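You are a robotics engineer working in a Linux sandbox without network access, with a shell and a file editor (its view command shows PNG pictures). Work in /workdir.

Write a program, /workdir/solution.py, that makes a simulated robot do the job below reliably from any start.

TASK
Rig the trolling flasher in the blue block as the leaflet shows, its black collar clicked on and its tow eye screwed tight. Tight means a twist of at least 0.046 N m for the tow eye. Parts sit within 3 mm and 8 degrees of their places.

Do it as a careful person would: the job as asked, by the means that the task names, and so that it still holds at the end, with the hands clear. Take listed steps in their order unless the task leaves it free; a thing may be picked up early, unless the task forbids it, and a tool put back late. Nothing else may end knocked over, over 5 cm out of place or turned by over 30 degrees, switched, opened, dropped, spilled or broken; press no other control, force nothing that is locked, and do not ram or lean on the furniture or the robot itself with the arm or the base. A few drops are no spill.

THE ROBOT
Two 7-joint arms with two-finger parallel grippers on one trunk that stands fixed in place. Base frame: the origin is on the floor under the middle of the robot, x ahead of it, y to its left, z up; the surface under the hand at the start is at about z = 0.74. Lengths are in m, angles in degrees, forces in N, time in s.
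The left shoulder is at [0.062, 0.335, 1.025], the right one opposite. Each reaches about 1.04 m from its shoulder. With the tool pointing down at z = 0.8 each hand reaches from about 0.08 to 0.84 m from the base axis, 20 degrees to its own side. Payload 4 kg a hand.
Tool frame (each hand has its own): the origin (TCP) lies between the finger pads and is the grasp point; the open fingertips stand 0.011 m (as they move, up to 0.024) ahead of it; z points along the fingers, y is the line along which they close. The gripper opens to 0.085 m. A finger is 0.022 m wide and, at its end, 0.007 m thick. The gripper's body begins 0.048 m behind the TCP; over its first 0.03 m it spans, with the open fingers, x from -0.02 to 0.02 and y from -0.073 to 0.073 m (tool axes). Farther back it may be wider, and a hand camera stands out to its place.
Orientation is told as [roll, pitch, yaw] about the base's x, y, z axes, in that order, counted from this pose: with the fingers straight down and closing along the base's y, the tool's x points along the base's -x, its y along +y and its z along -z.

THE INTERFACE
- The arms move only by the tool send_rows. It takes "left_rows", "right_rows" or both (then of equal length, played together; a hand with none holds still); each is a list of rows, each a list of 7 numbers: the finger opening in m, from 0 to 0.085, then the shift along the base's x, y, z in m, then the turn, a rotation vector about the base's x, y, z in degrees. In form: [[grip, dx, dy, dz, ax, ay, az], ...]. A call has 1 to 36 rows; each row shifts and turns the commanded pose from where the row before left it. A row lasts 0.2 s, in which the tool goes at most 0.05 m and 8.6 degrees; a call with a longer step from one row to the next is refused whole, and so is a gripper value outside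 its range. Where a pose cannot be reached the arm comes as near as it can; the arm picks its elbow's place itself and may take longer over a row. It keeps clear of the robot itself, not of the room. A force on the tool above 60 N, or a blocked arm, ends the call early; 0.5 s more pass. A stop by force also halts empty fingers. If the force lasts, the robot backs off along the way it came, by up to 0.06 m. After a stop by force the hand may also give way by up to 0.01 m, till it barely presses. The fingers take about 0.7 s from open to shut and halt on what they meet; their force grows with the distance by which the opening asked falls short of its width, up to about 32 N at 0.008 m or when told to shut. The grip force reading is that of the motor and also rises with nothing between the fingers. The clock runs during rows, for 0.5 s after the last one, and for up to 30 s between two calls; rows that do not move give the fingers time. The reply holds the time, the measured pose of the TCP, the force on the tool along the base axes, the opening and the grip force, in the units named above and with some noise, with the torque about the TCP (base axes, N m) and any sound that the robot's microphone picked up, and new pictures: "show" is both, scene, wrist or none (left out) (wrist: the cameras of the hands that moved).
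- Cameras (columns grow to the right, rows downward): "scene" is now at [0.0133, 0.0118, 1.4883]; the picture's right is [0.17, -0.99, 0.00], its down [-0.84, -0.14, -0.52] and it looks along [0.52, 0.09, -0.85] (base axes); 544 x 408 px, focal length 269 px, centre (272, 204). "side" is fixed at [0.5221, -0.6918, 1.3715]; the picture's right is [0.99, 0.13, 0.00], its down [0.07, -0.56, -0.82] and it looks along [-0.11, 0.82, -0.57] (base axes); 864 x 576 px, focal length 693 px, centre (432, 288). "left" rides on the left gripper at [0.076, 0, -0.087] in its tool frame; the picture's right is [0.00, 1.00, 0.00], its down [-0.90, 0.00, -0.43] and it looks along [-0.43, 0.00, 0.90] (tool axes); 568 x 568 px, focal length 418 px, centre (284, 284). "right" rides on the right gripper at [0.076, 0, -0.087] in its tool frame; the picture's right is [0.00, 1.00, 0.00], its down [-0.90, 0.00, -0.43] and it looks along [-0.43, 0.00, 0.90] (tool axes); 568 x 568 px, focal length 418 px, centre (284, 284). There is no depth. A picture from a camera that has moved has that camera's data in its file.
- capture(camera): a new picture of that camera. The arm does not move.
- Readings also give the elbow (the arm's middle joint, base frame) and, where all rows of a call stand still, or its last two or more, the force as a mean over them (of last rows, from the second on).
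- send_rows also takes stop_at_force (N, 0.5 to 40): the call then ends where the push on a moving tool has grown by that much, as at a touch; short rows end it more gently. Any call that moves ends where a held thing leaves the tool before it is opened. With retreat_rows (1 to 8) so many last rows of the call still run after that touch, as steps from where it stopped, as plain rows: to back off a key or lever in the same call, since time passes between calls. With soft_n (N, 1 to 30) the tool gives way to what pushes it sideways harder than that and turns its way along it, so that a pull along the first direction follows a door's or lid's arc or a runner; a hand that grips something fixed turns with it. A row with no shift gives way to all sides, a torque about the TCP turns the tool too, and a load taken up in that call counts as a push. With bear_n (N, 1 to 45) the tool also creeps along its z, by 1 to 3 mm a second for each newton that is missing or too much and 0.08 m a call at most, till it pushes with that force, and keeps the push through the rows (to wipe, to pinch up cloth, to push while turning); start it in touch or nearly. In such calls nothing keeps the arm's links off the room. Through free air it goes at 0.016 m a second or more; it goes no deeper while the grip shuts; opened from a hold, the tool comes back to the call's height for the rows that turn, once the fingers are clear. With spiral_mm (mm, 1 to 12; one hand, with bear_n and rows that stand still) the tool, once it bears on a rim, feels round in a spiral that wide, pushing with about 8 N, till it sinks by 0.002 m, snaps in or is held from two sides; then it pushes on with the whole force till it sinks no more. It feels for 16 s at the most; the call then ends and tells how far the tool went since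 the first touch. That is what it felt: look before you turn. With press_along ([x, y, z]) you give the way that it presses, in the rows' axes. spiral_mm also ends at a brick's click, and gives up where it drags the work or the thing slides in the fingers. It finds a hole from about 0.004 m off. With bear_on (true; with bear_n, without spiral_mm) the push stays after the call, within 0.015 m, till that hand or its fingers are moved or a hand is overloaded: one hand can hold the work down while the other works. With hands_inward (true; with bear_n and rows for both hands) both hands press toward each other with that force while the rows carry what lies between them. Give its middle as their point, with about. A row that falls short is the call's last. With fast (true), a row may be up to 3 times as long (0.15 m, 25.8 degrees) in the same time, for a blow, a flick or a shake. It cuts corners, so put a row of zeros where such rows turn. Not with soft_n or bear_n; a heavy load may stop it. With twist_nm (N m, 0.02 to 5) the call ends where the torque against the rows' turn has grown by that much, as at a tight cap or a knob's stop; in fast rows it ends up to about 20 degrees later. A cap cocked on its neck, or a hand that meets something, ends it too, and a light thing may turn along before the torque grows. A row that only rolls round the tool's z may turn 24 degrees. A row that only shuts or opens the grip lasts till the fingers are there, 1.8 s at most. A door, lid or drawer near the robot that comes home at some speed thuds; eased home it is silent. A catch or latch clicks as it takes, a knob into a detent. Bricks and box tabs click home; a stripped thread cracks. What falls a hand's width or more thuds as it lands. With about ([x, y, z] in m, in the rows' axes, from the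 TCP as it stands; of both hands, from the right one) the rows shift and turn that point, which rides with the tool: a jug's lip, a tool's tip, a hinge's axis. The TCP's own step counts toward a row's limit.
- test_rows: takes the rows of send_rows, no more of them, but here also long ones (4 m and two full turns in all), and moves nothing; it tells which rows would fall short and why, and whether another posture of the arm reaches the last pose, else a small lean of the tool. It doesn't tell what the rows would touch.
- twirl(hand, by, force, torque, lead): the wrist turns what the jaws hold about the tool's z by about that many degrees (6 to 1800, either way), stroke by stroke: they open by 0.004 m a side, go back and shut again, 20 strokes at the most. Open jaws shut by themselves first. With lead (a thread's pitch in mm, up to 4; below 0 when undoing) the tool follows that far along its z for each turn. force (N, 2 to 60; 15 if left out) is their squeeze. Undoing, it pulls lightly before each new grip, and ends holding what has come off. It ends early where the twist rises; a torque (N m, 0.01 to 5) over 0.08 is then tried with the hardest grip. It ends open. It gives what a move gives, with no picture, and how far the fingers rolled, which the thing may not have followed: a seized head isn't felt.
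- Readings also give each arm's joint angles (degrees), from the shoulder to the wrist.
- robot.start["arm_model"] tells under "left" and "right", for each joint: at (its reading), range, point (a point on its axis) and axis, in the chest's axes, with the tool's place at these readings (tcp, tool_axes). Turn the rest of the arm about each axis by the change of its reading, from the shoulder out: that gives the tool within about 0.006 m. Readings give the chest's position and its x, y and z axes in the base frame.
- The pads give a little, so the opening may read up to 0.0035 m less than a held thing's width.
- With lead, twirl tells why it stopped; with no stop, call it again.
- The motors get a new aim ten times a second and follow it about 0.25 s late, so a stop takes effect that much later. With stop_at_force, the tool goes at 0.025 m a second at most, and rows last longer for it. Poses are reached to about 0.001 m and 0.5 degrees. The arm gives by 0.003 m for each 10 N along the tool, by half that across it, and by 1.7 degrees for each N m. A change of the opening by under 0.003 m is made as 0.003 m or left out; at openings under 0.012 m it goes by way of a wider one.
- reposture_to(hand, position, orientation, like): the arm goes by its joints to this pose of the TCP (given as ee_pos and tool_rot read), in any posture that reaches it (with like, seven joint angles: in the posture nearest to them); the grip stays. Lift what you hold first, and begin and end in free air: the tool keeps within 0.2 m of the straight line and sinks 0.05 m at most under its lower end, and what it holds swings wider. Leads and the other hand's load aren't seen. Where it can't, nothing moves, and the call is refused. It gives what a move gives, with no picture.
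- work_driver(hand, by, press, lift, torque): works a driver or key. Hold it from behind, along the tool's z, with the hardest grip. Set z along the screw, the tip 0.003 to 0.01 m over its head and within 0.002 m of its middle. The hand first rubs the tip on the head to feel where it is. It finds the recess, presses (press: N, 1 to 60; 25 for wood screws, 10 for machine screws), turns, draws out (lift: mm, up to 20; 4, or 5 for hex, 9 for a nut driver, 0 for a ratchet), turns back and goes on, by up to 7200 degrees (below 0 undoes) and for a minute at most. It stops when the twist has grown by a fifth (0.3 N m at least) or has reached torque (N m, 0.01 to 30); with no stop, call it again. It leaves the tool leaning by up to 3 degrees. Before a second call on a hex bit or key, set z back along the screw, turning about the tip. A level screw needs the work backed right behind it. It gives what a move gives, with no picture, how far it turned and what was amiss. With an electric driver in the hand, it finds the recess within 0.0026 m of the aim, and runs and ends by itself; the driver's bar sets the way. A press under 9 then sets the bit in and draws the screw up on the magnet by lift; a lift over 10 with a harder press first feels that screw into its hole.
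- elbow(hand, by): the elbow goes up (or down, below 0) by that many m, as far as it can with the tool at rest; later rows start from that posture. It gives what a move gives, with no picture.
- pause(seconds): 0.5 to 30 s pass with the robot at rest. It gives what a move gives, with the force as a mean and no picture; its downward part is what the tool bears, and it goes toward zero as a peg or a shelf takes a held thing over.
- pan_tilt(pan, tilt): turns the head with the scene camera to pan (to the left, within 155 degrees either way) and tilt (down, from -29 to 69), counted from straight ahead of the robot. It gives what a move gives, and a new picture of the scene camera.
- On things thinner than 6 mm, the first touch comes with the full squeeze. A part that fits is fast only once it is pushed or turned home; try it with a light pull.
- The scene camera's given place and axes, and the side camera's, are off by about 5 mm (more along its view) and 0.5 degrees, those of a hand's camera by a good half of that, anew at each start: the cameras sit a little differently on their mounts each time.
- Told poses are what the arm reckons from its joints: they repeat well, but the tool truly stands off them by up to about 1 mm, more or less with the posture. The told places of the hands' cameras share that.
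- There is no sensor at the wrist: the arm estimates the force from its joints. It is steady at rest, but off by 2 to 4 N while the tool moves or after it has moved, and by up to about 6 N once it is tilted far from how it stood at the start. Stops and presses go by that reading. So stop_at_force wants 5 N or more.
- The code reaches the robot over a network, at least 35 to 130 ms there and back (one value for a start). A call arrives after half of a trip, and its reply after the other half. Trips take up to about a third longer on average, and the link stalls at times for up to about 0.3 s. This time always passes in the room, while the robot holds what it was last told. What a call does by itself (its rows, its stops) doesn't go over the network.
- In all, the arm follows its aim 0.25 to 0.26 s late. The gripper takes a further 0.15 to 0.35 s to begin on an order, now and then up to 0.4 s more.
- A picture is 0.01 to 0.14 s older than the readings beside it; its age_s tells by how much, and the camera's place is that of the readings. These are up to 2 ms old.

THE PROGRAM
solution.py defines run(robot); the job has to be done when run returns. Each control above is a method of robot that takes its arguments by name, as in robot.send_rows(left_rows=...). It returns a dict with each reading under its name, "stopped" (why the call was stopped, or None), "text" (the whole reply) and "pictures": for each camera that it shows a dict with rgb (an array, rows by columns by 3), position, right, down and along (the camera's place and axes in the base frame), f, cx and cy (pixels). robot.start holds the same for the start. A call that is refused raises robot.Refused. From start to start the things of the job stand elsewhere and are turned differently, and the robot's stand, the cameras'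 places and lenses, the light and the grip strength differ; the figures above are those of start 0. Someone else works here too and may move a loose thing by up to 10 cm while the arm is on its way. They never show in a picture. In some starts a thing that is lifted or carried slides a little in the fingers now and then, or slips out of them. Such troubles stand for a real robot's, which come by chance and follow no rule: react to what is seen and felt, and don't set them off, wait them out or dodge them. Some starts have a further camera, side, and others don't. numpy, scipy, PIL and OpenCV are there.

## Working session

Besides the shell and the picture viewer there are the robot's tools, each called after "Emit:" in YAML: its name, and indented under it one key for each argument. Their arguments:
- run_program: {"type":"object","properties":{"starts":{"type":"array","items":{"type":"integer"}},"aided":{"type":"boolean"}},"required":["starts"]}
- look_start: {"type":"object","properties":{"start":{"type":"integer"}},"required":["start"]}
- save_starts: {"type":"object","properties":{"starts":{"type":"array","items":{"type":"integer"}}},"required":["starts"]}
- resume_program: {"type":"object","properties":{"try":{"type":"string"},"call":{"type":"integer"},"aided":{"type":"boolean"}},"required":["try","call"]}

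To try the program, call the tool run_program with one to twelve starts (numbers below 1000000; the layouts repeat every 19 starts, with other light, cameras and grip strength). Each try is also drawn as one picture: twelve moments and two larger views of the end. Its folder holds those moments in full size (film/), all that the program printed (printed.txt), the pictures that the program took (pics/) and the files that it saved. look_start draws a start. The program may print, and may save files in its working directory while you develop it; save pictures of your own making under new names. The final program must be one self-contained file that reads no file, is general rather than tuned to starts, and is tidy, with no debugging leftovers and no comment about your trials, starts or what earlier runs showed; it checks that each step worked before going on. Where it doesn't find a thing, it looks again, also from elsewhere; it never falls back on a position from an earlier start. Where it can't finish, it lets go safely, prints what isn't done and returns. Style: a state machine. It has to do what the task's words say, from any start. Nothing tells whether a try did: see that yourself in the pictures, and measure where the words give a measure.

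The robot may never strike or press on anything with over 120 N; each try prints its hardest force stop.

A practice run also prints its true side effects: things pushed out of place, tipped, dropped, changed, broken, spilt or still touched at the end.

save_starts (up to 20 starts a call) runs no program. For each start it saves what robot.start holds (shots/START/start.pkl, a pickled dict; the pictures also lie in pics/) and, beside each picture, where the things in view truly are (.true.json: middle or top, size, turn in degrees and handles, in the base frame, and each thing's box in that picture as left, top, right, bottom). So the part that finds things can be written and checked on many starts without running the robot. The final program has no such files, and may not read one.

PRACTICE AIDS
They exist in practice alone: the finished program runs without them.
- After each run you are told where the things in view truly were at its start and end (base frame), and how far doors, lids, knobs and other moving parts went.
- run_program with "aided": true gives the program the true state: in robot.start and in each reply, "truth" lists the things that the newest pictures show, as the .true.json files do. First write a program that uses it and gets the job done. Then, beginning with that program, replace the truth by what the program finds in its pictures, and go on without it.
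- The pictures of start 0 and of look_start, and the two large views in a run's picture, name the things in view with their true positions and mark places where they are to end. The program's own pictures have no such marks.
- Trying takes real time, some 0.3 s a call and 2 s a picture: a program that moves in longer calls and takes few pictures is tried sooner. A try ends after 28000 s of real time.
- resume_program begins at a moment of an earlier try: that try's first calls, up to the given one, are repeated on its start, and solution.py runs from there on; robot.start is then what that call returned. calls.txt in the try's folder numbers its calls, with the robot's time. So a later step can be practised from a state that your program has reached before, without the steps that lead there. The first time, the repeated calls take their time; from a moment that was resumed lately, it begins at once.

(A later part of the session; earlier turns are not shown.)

View /tmp/m.png

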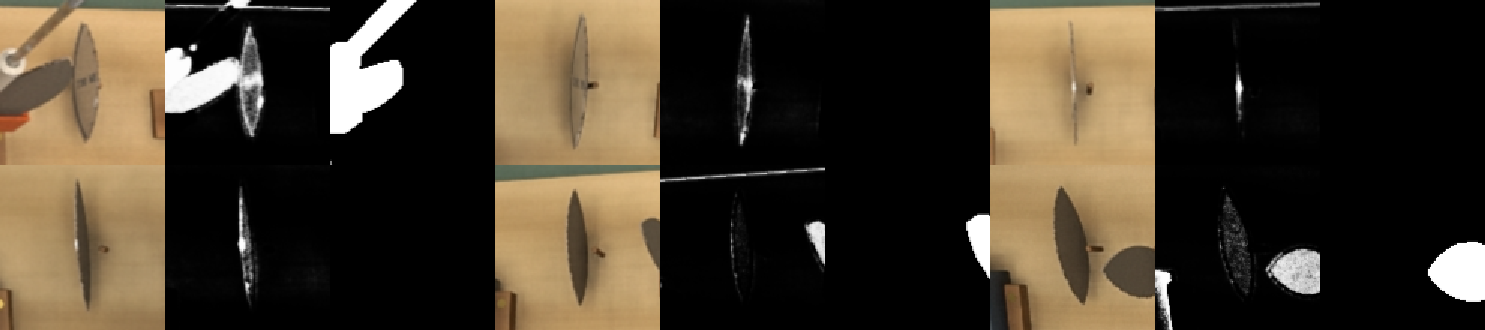

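```bash
cd /workdir; wc -l src/*
```

```text
   135 src/a_geom.py
   329 src/b_arm.py
   333 src/c_shapes.py
   195 src/d_world.py
   310 src/e2_survey.py
   174 src/e_motion.py
   116 src/f_grasp.py
   982 src/g_job.py
  2574 total
```

```bash
cd /workdir; cat src/a_geom.py src/b_arm.py
```

```text
"""Rigs the trolling flasher in the blue block, in the order of its leaflet."""
import collections
import contextlib
import copy
import itertools

import cv2
import numpy as np
from scipy.spatial import cKDTree
from scipy.spatial.transform import Rotation

MM = 0.001
UP = np.array([0.0, 0.0, 1.0])
FINGERS_DOWN = np.diag([-1.0, 1.0, -1.0])
TABLE_Z, BOARD_Z = 0.74, 0.758
QUARTER = np.array([[0.0, 1.0], [-1.0, 0.0]])


class Trouble(Exception):
    """A step did not work out."""


# ---------------------------------------------------------------- geometry

def unit(v):
    v = np.asarray(v, float)
    return v / np.maximum(np.linalg.norm(v, axis=-1, keepdims=True), 1e-12)


def norm(v):
    return np.linalg.norm(v, axis=-1)


def turn(rotvec):
    """Rotation matrix of a rotation vector in radians."""
    x, y, z = rotvec
    angle = np.sqrt(x * x + y * y + z * z) + 1e-15
    k = np.array([[0, -z, y], [z, 0, -x], [-y, x, 0]]) / angle
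    return np.eye(3) + np.sin(angle) * k + (1 - np.cos(angle)) * k @ k


def rotvec(R):
    return Rotation.from_matrix(R).as_rotvec()


def spin(degrees):
    return turn(UP * np.radians(degrees))


def heading(degrees):
    return spin(degrees)[:, 0]


def pitch(degrees):
    return turn([0, np.radians(degrees), 0])


def tipped(az, degrees):
    """The turn that leans the vertical toward az."""
    return turn(heading(az + 90) * np.radians(degrees))


def azimuth(v):
    return np.degrees(np.arctan2(v[1], v[0]))


def wrap(degrees, period=360.0):
    return (degrees + period / 2) % period - period / 2


def lean(axis):
    """Angle between an axis and the vertical, in degrees."""
    return np.degrees(np.arccos(np.clip(axis[2], -1, 1)))


def angle_between(A, B):
    """How far two sets of axes are turned from each other, in degrees."""
    return np.degrees(np.arccos(np.clip((np.sum(A * B) - 1) / 2, -1, 1)))


def swing(a, b):
    """Shortest rotation that takes direction a to direction b."""
    a, b = unit(a), unit(b)
    normal = np.cross(a, b)
    if norm(normal) < 1e-9:
        normal = np.cross(a, [0.6, 0.8, 0.0] if abs(a[2]) > 0.5 else UP) * 1e-9
    return turn(unit(normal) * np.arctan2(norm(normal), a @ b))


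def hand(az, tilt):
    """Tool axes with the camera side toward az; tilt swings the fingers that way, camera on top."""
    return spin(az) @ pitch(-tilt) @ np.diag([1.0, -1.0, -1.0])


def hand_angles(R):
    az = azimuth(R[:, 1]) + 90
    return wrap(az), np.degrees(np.arctan2(R[:, 2] @ heading(az), -R[2, 2]))


def at_height(p, z):
    return np.array([p[0], p[1], z])


class Pose:
    """Place and axes of a frame."""

    def __init__(self, p=(0, 0, 0), R=None):
        self.p = np.array(p, float)
        self.R = np.eye(3) if R is None else np.array(R, float)

    def __call__(self, points):
        return np.asarray(points) @ self.R.T + self.p

    def __matmul__(self, other):
        return Pose(self(other.p), self.R @ other.R)

    def local(self, points):
        return (np.asarray(points) - self.p) @ self.R

    def inverse(self):
        return Pose(-self.p @ self.R, self.R.T)

    def shifted(self, by):
        return Pose(self.p + by, self.R)

    def nudged(self, x):
        return Pose(self.p + x[:3], turn(x[3:]) @ self.R)

    @property
    def axis(self):
        return self.R[:, 2]

    @property
    def yaw(self):
        return azimuth(self.R[:, 0])


# ---------------------------------------------------------------- pictures

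def sample(img, uv):
    shape = uv.shape[:-1]
    flat = uv.reshape(shape[0], -1, 2).astype(np.float32)
    got = cv2.remap(img, flat[..., 0], flat[..., 1], cv2.INTER_LINEAR, borderMode=cv2.BORDER_REPLICATE)
    return got.reshape(*shape, -1)


def segment(a, b, count):
    """Points along a straight edge, and its direction at each."""
    a, b = np.array(a, float), np.array(b, float)
    return a + (np.arange(count)[:, None] + 0.5) / count * (b - a), np.tile(unit(b - a), (count, 1))


def stack(pieces):
    return tuple(np.concatenate(column) for column in zip(*pieces))


def refine(residuals, x, sigma, rounds=2, prior=None):
    """Gauss-Newton steps on residuals(x), with a prior of spread sigma."""
    x, sigma = np.array(x, float), np.asarray(sigma, float)
    prior = np.zeros(len(x)) if prior is None else prior
    for _ in range(rounds):
        r = residuals(x)
        J = np.array([(residuals(x + step) - r) * 100 for step in np.diag(sigma) / 100]).T
        x -= sigma * np.linalg.solve(J.T @ J + np.eye(len(x)), J.T @ r + (x - prior) / sigma)
    return x


class View:
    """A picture with the pose of its camera (axes: right, down, along)."""

    def __init__(self, picture, camera, tool=None, opening=0.085):
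        self.rgb = np.asarray(picture["rgb"])[..., :3]
        self.camera, self.tool, self.opening, self.bench = camera, tool, opening, None
        self.f = picture["f"]
        self.centre = np.array([picture["cx"], picture["cy"]]) - 0.5
        self.size = np.array(self.rgb.shape[1::-1])
        self.img = cv2.GaussianBlur((self.rgb.astype(np.float32) / 255) ** 0.6, (0, 0), 0.7)
        self.covered = finger_mask(self) if tool else np.zeros(self.rgb.shape[:2], np.uint8)

    def in_hand(self, held=Pose()):
        """The same picture, with its camera given in the frame of the tool or of what it holds."""
        view = copy.copy(self)
        view.camera, view.tool = (self.tool @ held).inverse() @ self.camera, held.inverse()
        return view

    def project(self, points):
        q = self.camera.local(points)
        return q[..., :2] / np.maximum(q[..., 2:], 1e-3) * self.f + self.centre

    def contains(self, uv, margin=3):
        return np.all((uv >= margin) & (uv < self.size - margin), axis=-1)

    def rays(self, uv):
        xy = (np.asarray(uv, float) - self.centre) / self.f
        return np.concatenate([xy, np.ones_like(xy[..., :1])], -1) @ self.camera.R.T

    def hit(self, uv, z):
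        """Where pixels lie in the level plane at height z."""
        d = self.rays(uv)
        return self.camera.p + d * (z - self.camera.p[2]) / d[..., 2:]

    def outline(self, points, tangents):
        """Pixels of edge points, and the edges' normals there."""
        uv = self.project(points)
        return uv, unit(self.project(points + 1e-4 * tangents) - uv) @ QUARTER

    def contrast(self, uv, normals, reach, sign=None):
        """Edge strength along the normals, in steps of half a pixel."""
        steps = np.arange(-reach - 1, reach + 1.01, 0.5)
        line = uv[:, None] + steps[None, :, None] * normals[:, None]
        side = 1.5 * (normals @ QUARTER)[:, None]
        profile = (sample(self.img, line - side) + sample(self.img, line) + sample(self.img, line + side)) / 3
        slope = profile[:, 2:] - profile[:, :-2]
        strength = norm(slope)
        if sign is not None:
            signed = np.maximum(0, slope.sum(2) * sign[:, None] / np.sqrt(3))
            strength = np.where(sign[:, None] == 0, strength, signed)
        return steps[1:-1], strength

    def nearest_edges(self, uv, normals, reach, sign=None):
        """Offset and strength of the best edge near each pixel."""
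        steps, g = self.contrast(uv, normals, reach, sign)
        peak = (g[:, 1:-1] >= g[:, :-2]) & (g[:, 1:-1] > g[:, 2:])
        merit = peak * np.sqrt(g[:, 1:-1]) * np.exp(-0.5 * (steps[1:-1] / reach) ** 2)
        k, i = merit.argmax(1) + 1, np.arange(len(uv))
        a, b, c = g[i, k - 1], g[i, k], g[i, k + 1]
        offset = steps[k] + 0.5 * np.clip(0.5 * (a - c) / np.minimum(a - 2 * b + c, -1e-6), -0.5, 0.5)
        return offset, b * (merit.max(1) > 0)


# ---------------------------------------------------------------- the hand

CAMERA_MOUNT = Pose([0.0762, 0, -0.0867], np.array([[0, 1, 0], [-0.9023, 0, -0.4311], [-0.4311, 0, 0.9023]]).T)
PAD_HALF, PAD_LENGTH, OPEN = 11 * MM, 37.5 * MM, 0.085


def fingertip(opening):
    """How far the fingertips stand ahead of the TCP."""
    return np.sqrt(57.15 ** 2 - (opening / MM / 2 - 5.3) ** 2) * MM - 32.9 * MM


def pad_edges():
    """Edges of the open pads in the tool frame, with the way to their brighter side."""
    face, tip = 42.6, 10.4
    lines = [((11, face + 1.35, -25), (11, face + 1.35, 5), 14, (0, 1, 0)),
             ((11, face + 6.45, -25), (11, face + 6.45, -8), 8, (0, -1, 0)),
             ((11, face + 2, -27.1), (11, face + 5.5, -27.1), 6, (0, 0, 1)),
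             ((-11, face, -25), (-11, face, 5), 14, (0, -1, 0)),
             ((-6, face, tip), (5, face, tip), 8, (0, -1, 0)),
             ((10, face + 1.5, 8.1), (10, face + 5, 8.1), 5, (0, 0, 0))]
    pieces = []
    for mirror in ([1, 1, 1], [1, -1, 1]):
        for a, b, count, bright in lines:
            points, tangents = segment(a, b, count)
            pieces.append((points * mirror * MM, tangents * mirror, np.tile(bright, (count, 1)) * mirror))
    return stack(pieces)


def find_mount(picture):
    """The camera's pose on the hand, from where it sees the open pads; and the share of edges that fit."""
    points, tangents, bright = pad_edges()
    sigma = np.repeat([2.5 * MM, 0.004], 3)
    view = View(picture, CAMERA_MOUNT)

    def pixels(x):
        view.camera = CAMERA_MOUNT.nudged(x)
        return view.project(points)

    target, normals = view.outline(points, tangents)
    sign = np.sign(np.round(((view.project(points + 1e-4 * bright) - target) * normals).sum(1), 6))
    gray = cv2.GaussianBlur(view.img.mean(2), (0, 0), 1.5)
    slope = np.dstack([cv2.Sobel(gray, -1, 1, 0), cv2.Sobel(gray, -1, 0, 1)]) / 8
    shifts = np.mgrid[-42:43:1.5, -42:43:1.5].reshape(2, -1).T
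    for side in np.split(np.arange(len(points)), 2):
        g = (sample(slope, target[side, None] + shifts) * normals[side, None]).sum(2) * sign[side, None]
        target[side] += shifts[np.clip(g, -0.02, 0.02).mean(0).argmax()]
    x = refine(lambda x: (pixels(x) - target).ravel() / 10, np.zeros(6), sigma)
    for reach in (6, 4, 3, 2, 2):
        uv = pixels(x)
        offset, strength = view.nearest_edges(uv, normals, reach, sign)
        target = uv + normals * offset[:, None]
        for _ in range(3):
            miss = ((pixels(x) - target) * normals).sum(1)
            weight = np.clip(strength / 0.02, 0, 1) / np.sqrt(1 + (4 * miss / reach) ** 2) / 0.4
            x = refine(lambda x: ((pixels(x) - target) * normals).sum(1) * weight, x, sigma, 1)
    return CAMERA_MOUNT.nudged(x), np.mean((abs(miss) < 0.7) & (strength > 0.01))


class Chain:
    """Kinematics of one arm, to tell in advance what it can reach and where its elbow will go."""

    def __init__(self, start, name):
        model = start["arm_model"][name]
        chest = Pose(start["chest position"], np.array(start["chest axes"]).T)
        self.zero, self.limits = np.array(model["at"]), np.array(model["range"])
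        self.points, self.axes = chest(model["point"]), unit(np.array(model["axis"]) @ chest.R.T)
        self.tool = chest @ Pose(model["tcp"], Rotation.from_matrix(np.array(model["tool_axes"]).T).as_matrix())
        self.shoulder = self.points[1]

    def forward(self, q):
        """The tool's pose, and a point and the axis of each joint."""
        R, t = np.eye(3), np.zeros(3)
        points, axes = np.zeros((7, 3)), np.zeros((7, 3))
        for i, angle in enumerate(np.radians(q - self.zero)):
            points[i], axes[i] = R @ self.points[i] + t, R @ self.axes[i]
            R = R @ turn(self.axes[i] * angle)
            t = points[i] - R @ self.points[i]
        return Pose(t, R) @ self.tool, points, axes

    def wrist(self, pose):
        """The wrist's place for a tool pose, from the shoulder."""
        return pose.p - 0.31 * pose.axis - self.shoulder

    def solve(self, q, pose, rounds, free=1.0):
        """The joint angles nearest to q that give a pose, or None."""
        for _ in range(rounds):
            tool, points, axes = self.forward(q)
            error = np.r_[pose.p - tool.p, 0.3 * rotvec(pose.R @ tool.R.T)]
            if norm(error) < 4e-4:
                return q
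            J = np.vstack([np.cross(axes, tool.p - points).T, 0.3 * axes.T]) * free
            dq = np.degrees(J.T @ np.linalg.solve(J @ J.T + 2e-5 * np.eye(6), error))
            q = q + dq * min(1, 30 / abs(dq).max())
        return None

    def within(self, q):
        """Whether the joints are off their stops, with the wrist bent the usual way and the upper arm not leaning back."""
        return np.all((q > self.limits[:, 0] + 4) & (q < self.limits[:, 1] - 3)) and q[5] > 8 and q[1] > -20

    def postures(self, pose):
        """Joint angles for a pose, those with the elbow highest first."""
        wrist = self.wrist(pose)
        for swivel in (0, 20, -20, 45, -45) if 0.265 < norm(wrist) < 0.728 else ():
            seed = np.array([azimuth(wrist) * self.axes[0, 2] + 0.7 * swivel, 35, swivel, 100, 0, 50, 0])
            q = self.solve(seed, pose, 25, np.arange(7) != 2)
            if q is not None and wrap(q[5]) < 0:
                q = self.solve(q * [1, 1, 1, 1, 1, -1, 1] + [0, 0, 0, 0, 180, 0, 180], pose, 6)
            if q is not None and self.within(wrap(q)):
                yield wrap(q)

    def follow(self, q, poses):
        """The joint angles along a path of small steps; None if it meets a stop or whips the arm round."""
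        track = []
        for pose in poses:
            last, q = q, self.solve(q, pose, 6)
            if q is None or not self.within(q) or (track and abs(q - last).max() > 13):
                return None
            track.append(q)
        return track

    def hops(self, a, b):
        """Stops on the straight way by the joints from a to b, between which the tool neither swings wide nor sags."""
        places = np.array([self.forward(q)[0].p for q in np.linspace(a, b, 9)])
        swings = norm(places - np.linspace(places[0], places[-1], 9)).max()
        if swings < 0.12 and places[[0, -1], 2].min() - places[:, 2].min() < 0.03 and abs(b - a).max() < 165:
            return [b]
        return self.hops(a, (a + b) / 2) + self.hops((a + b) / 2, b)

    def lifted(self, q, height):
        """A posture like q with the tool at a height at least, drawn toward the shoulder if that is out of reach."""
        pose = self.forward(q)[0]
        pose = pose.shifted(UP * max(0.0, height - pose.p[2]))
        while norm(self.wrist(pose)) > 0.71:
            pose = pose.shifted(-0.01 * unit(self.wrist(pose) * [1, 1, 0]))
        return self.solve(q, pose, 25)


class Arm:
    """One arm with its gripper and camera. Rows are steps of the commanded pose, which is kept as aim."""

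    def __init__(self, robot, name):
        self.robot, self.name = robot, name
        self.chain = Chain(robot.start, name)
        self.mount = CAMERA_MOUNT
        self.load, self.held, self.lost, self.width = None, None, None, 0.0
        self.read(robot.start)
        self.aim, self.grip = self.pose, min(OPEN, self.opening)
        self.heard = ""

    def read(self, reply):
        self.reply = reply
        angles = Rotation.from_euler("xyz", reply[self.name + "_tool_rot"], degrees=True)
        self.pose = Pose(reply[self.name + "_ee_pos"], angles.as_matrix() @ FINGERS_DOWN)
        self.opening = reply[self.name + "_opening"]
        self.force = np.array(reply[self.name + "_force"])
        self.joints = np.array(reply[self.name + "_joint angles"])

    def rows(self, poses, step=0.045, turn_step=8.0):
        rows, last = [], self.aim
        for pose in poses:
            change = np.r_[pose.p - last.p, np.degrees(rotvec(pose.R @ last.R.T))]
            count = int(np.ceil(max(norm(change[:3]) / step, norm(change[3:]) / turn_step, 1e-9)))
            rows += [[self.grip, *map(float, change / count)]] * count
            last = pose
        return rows

    def move(self, *poses, step=0.045, turn_step=8.0, rest=0, show=None, **options):
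        """Moves through poses and tells whether it got to the last."""
        rows = self.rows(poses, step, turn_step) + [[self.grip, 0, 0, 0, 0, 0, 0]] * rest
        for first in range(0, len(rows), 36):
            batch = rows[first:first + 36]
            if show and first + 36 >= len(rows):
                options["show"] = show
            self.read(self.robot.send_rows(**{self.name + "_rows": batch}, **options))
            self.heard += self.reply["text"]
            for row in batch:
                self.aim = self.aim.nudged(np.r_[row[1:4], np.radians(row[4:])])
            astray = norm(self.pose.p - self.aim.p) > 6 * MM or norm(rotvec(self.pose.R @ self.aim.R.T)) > 0.04
            if self.reply["stopped"] or astray or "bear_n" in options:
                self.aim = self.pose
                self.check_load()
                return False
            self.check_load()
        return True

    def press(self, force, way, *poses, rest=4, turn_step=0.7):
        """Pushes along a way, also while it moves slowly through poses."""
        self.move(*poses, step=0.004, turn_step=turn_step, rest=rest, bear_n=force, press_along=list(map(float, way)))

    def take_stock(self):
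        """Reads anew where the arm is, after a call that was broken off."""
        self.read(self.robot.pause(seconds=0.5))
        self.aim = self.pose

    def check_load(self):
        if self.load and self.opening < max(self.width / 2, self.width - 5 * MM):
            name, self.load, self.lost = self.load.kind.name, None, self.pose @ self.held
            raise Trouble("the %s slipped from the fingers" % name)

    def settle(self, pose, point=(0, 0, 0), rise=9 * MM):
        """Comes down to a pose again and again, aiming off till a point of the tool stands where it should."""
        offset = np.zeros(3)
        for _ in range(4):
            aim = pose.shifted(offset)
            self.move(aim.shifted([2 * MM, 2 * MM, rise]), *[aim.shifted(UP * rise * k / 6) for k in (3, 2, 1, 0)], rest=1)
            miss = pose(point) - self.pose(point)
            if norm(miss[:2]) < 0.35 * MM:
                break
            offset += 0.8 * np.clip(miss, -2 * MM, 2 * MM)

    def slide(self, by, step=0.045, **options):
        return self.move(self.aim.shifted(by), step=step, **options)

    def set_grip(self, opening, rest=2):
        self.grip = float(np.clip(opening, 0, OPEN))
        self.move(rest=rest)

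    def reposture(self, pose, joints):
        angles = Rotation.from_matrix(pose.R @ FINGERS_DOWN).as_euler("xyz", degrees=True)
        try:
            self.read(self.robot.reposture_to(hand=self.name, position=pose.p.tolist(), orientation=angles.tolist(),
                                              like=joints.tolist()))
        except self.robot.Refused:
            return False
        self.aim = pose if norm(pose.p - self.pose.p) < 4 * MM else self.pose
        self.check_load()
        return True

    def look(self, *poses, **options):
        """A picture of the hand's camera, taken at rest after the given move."""
        self.move(*poses, rest=2, show="wrist", **options)
        pictures = self.reply["pictures"]
        picture = pictures.get(self.name) or self.robot.capture(camera=self.name)["pictures"][self.name]
        return View(picture, self.pose @ self.mount, self.pose, self.opening)
```

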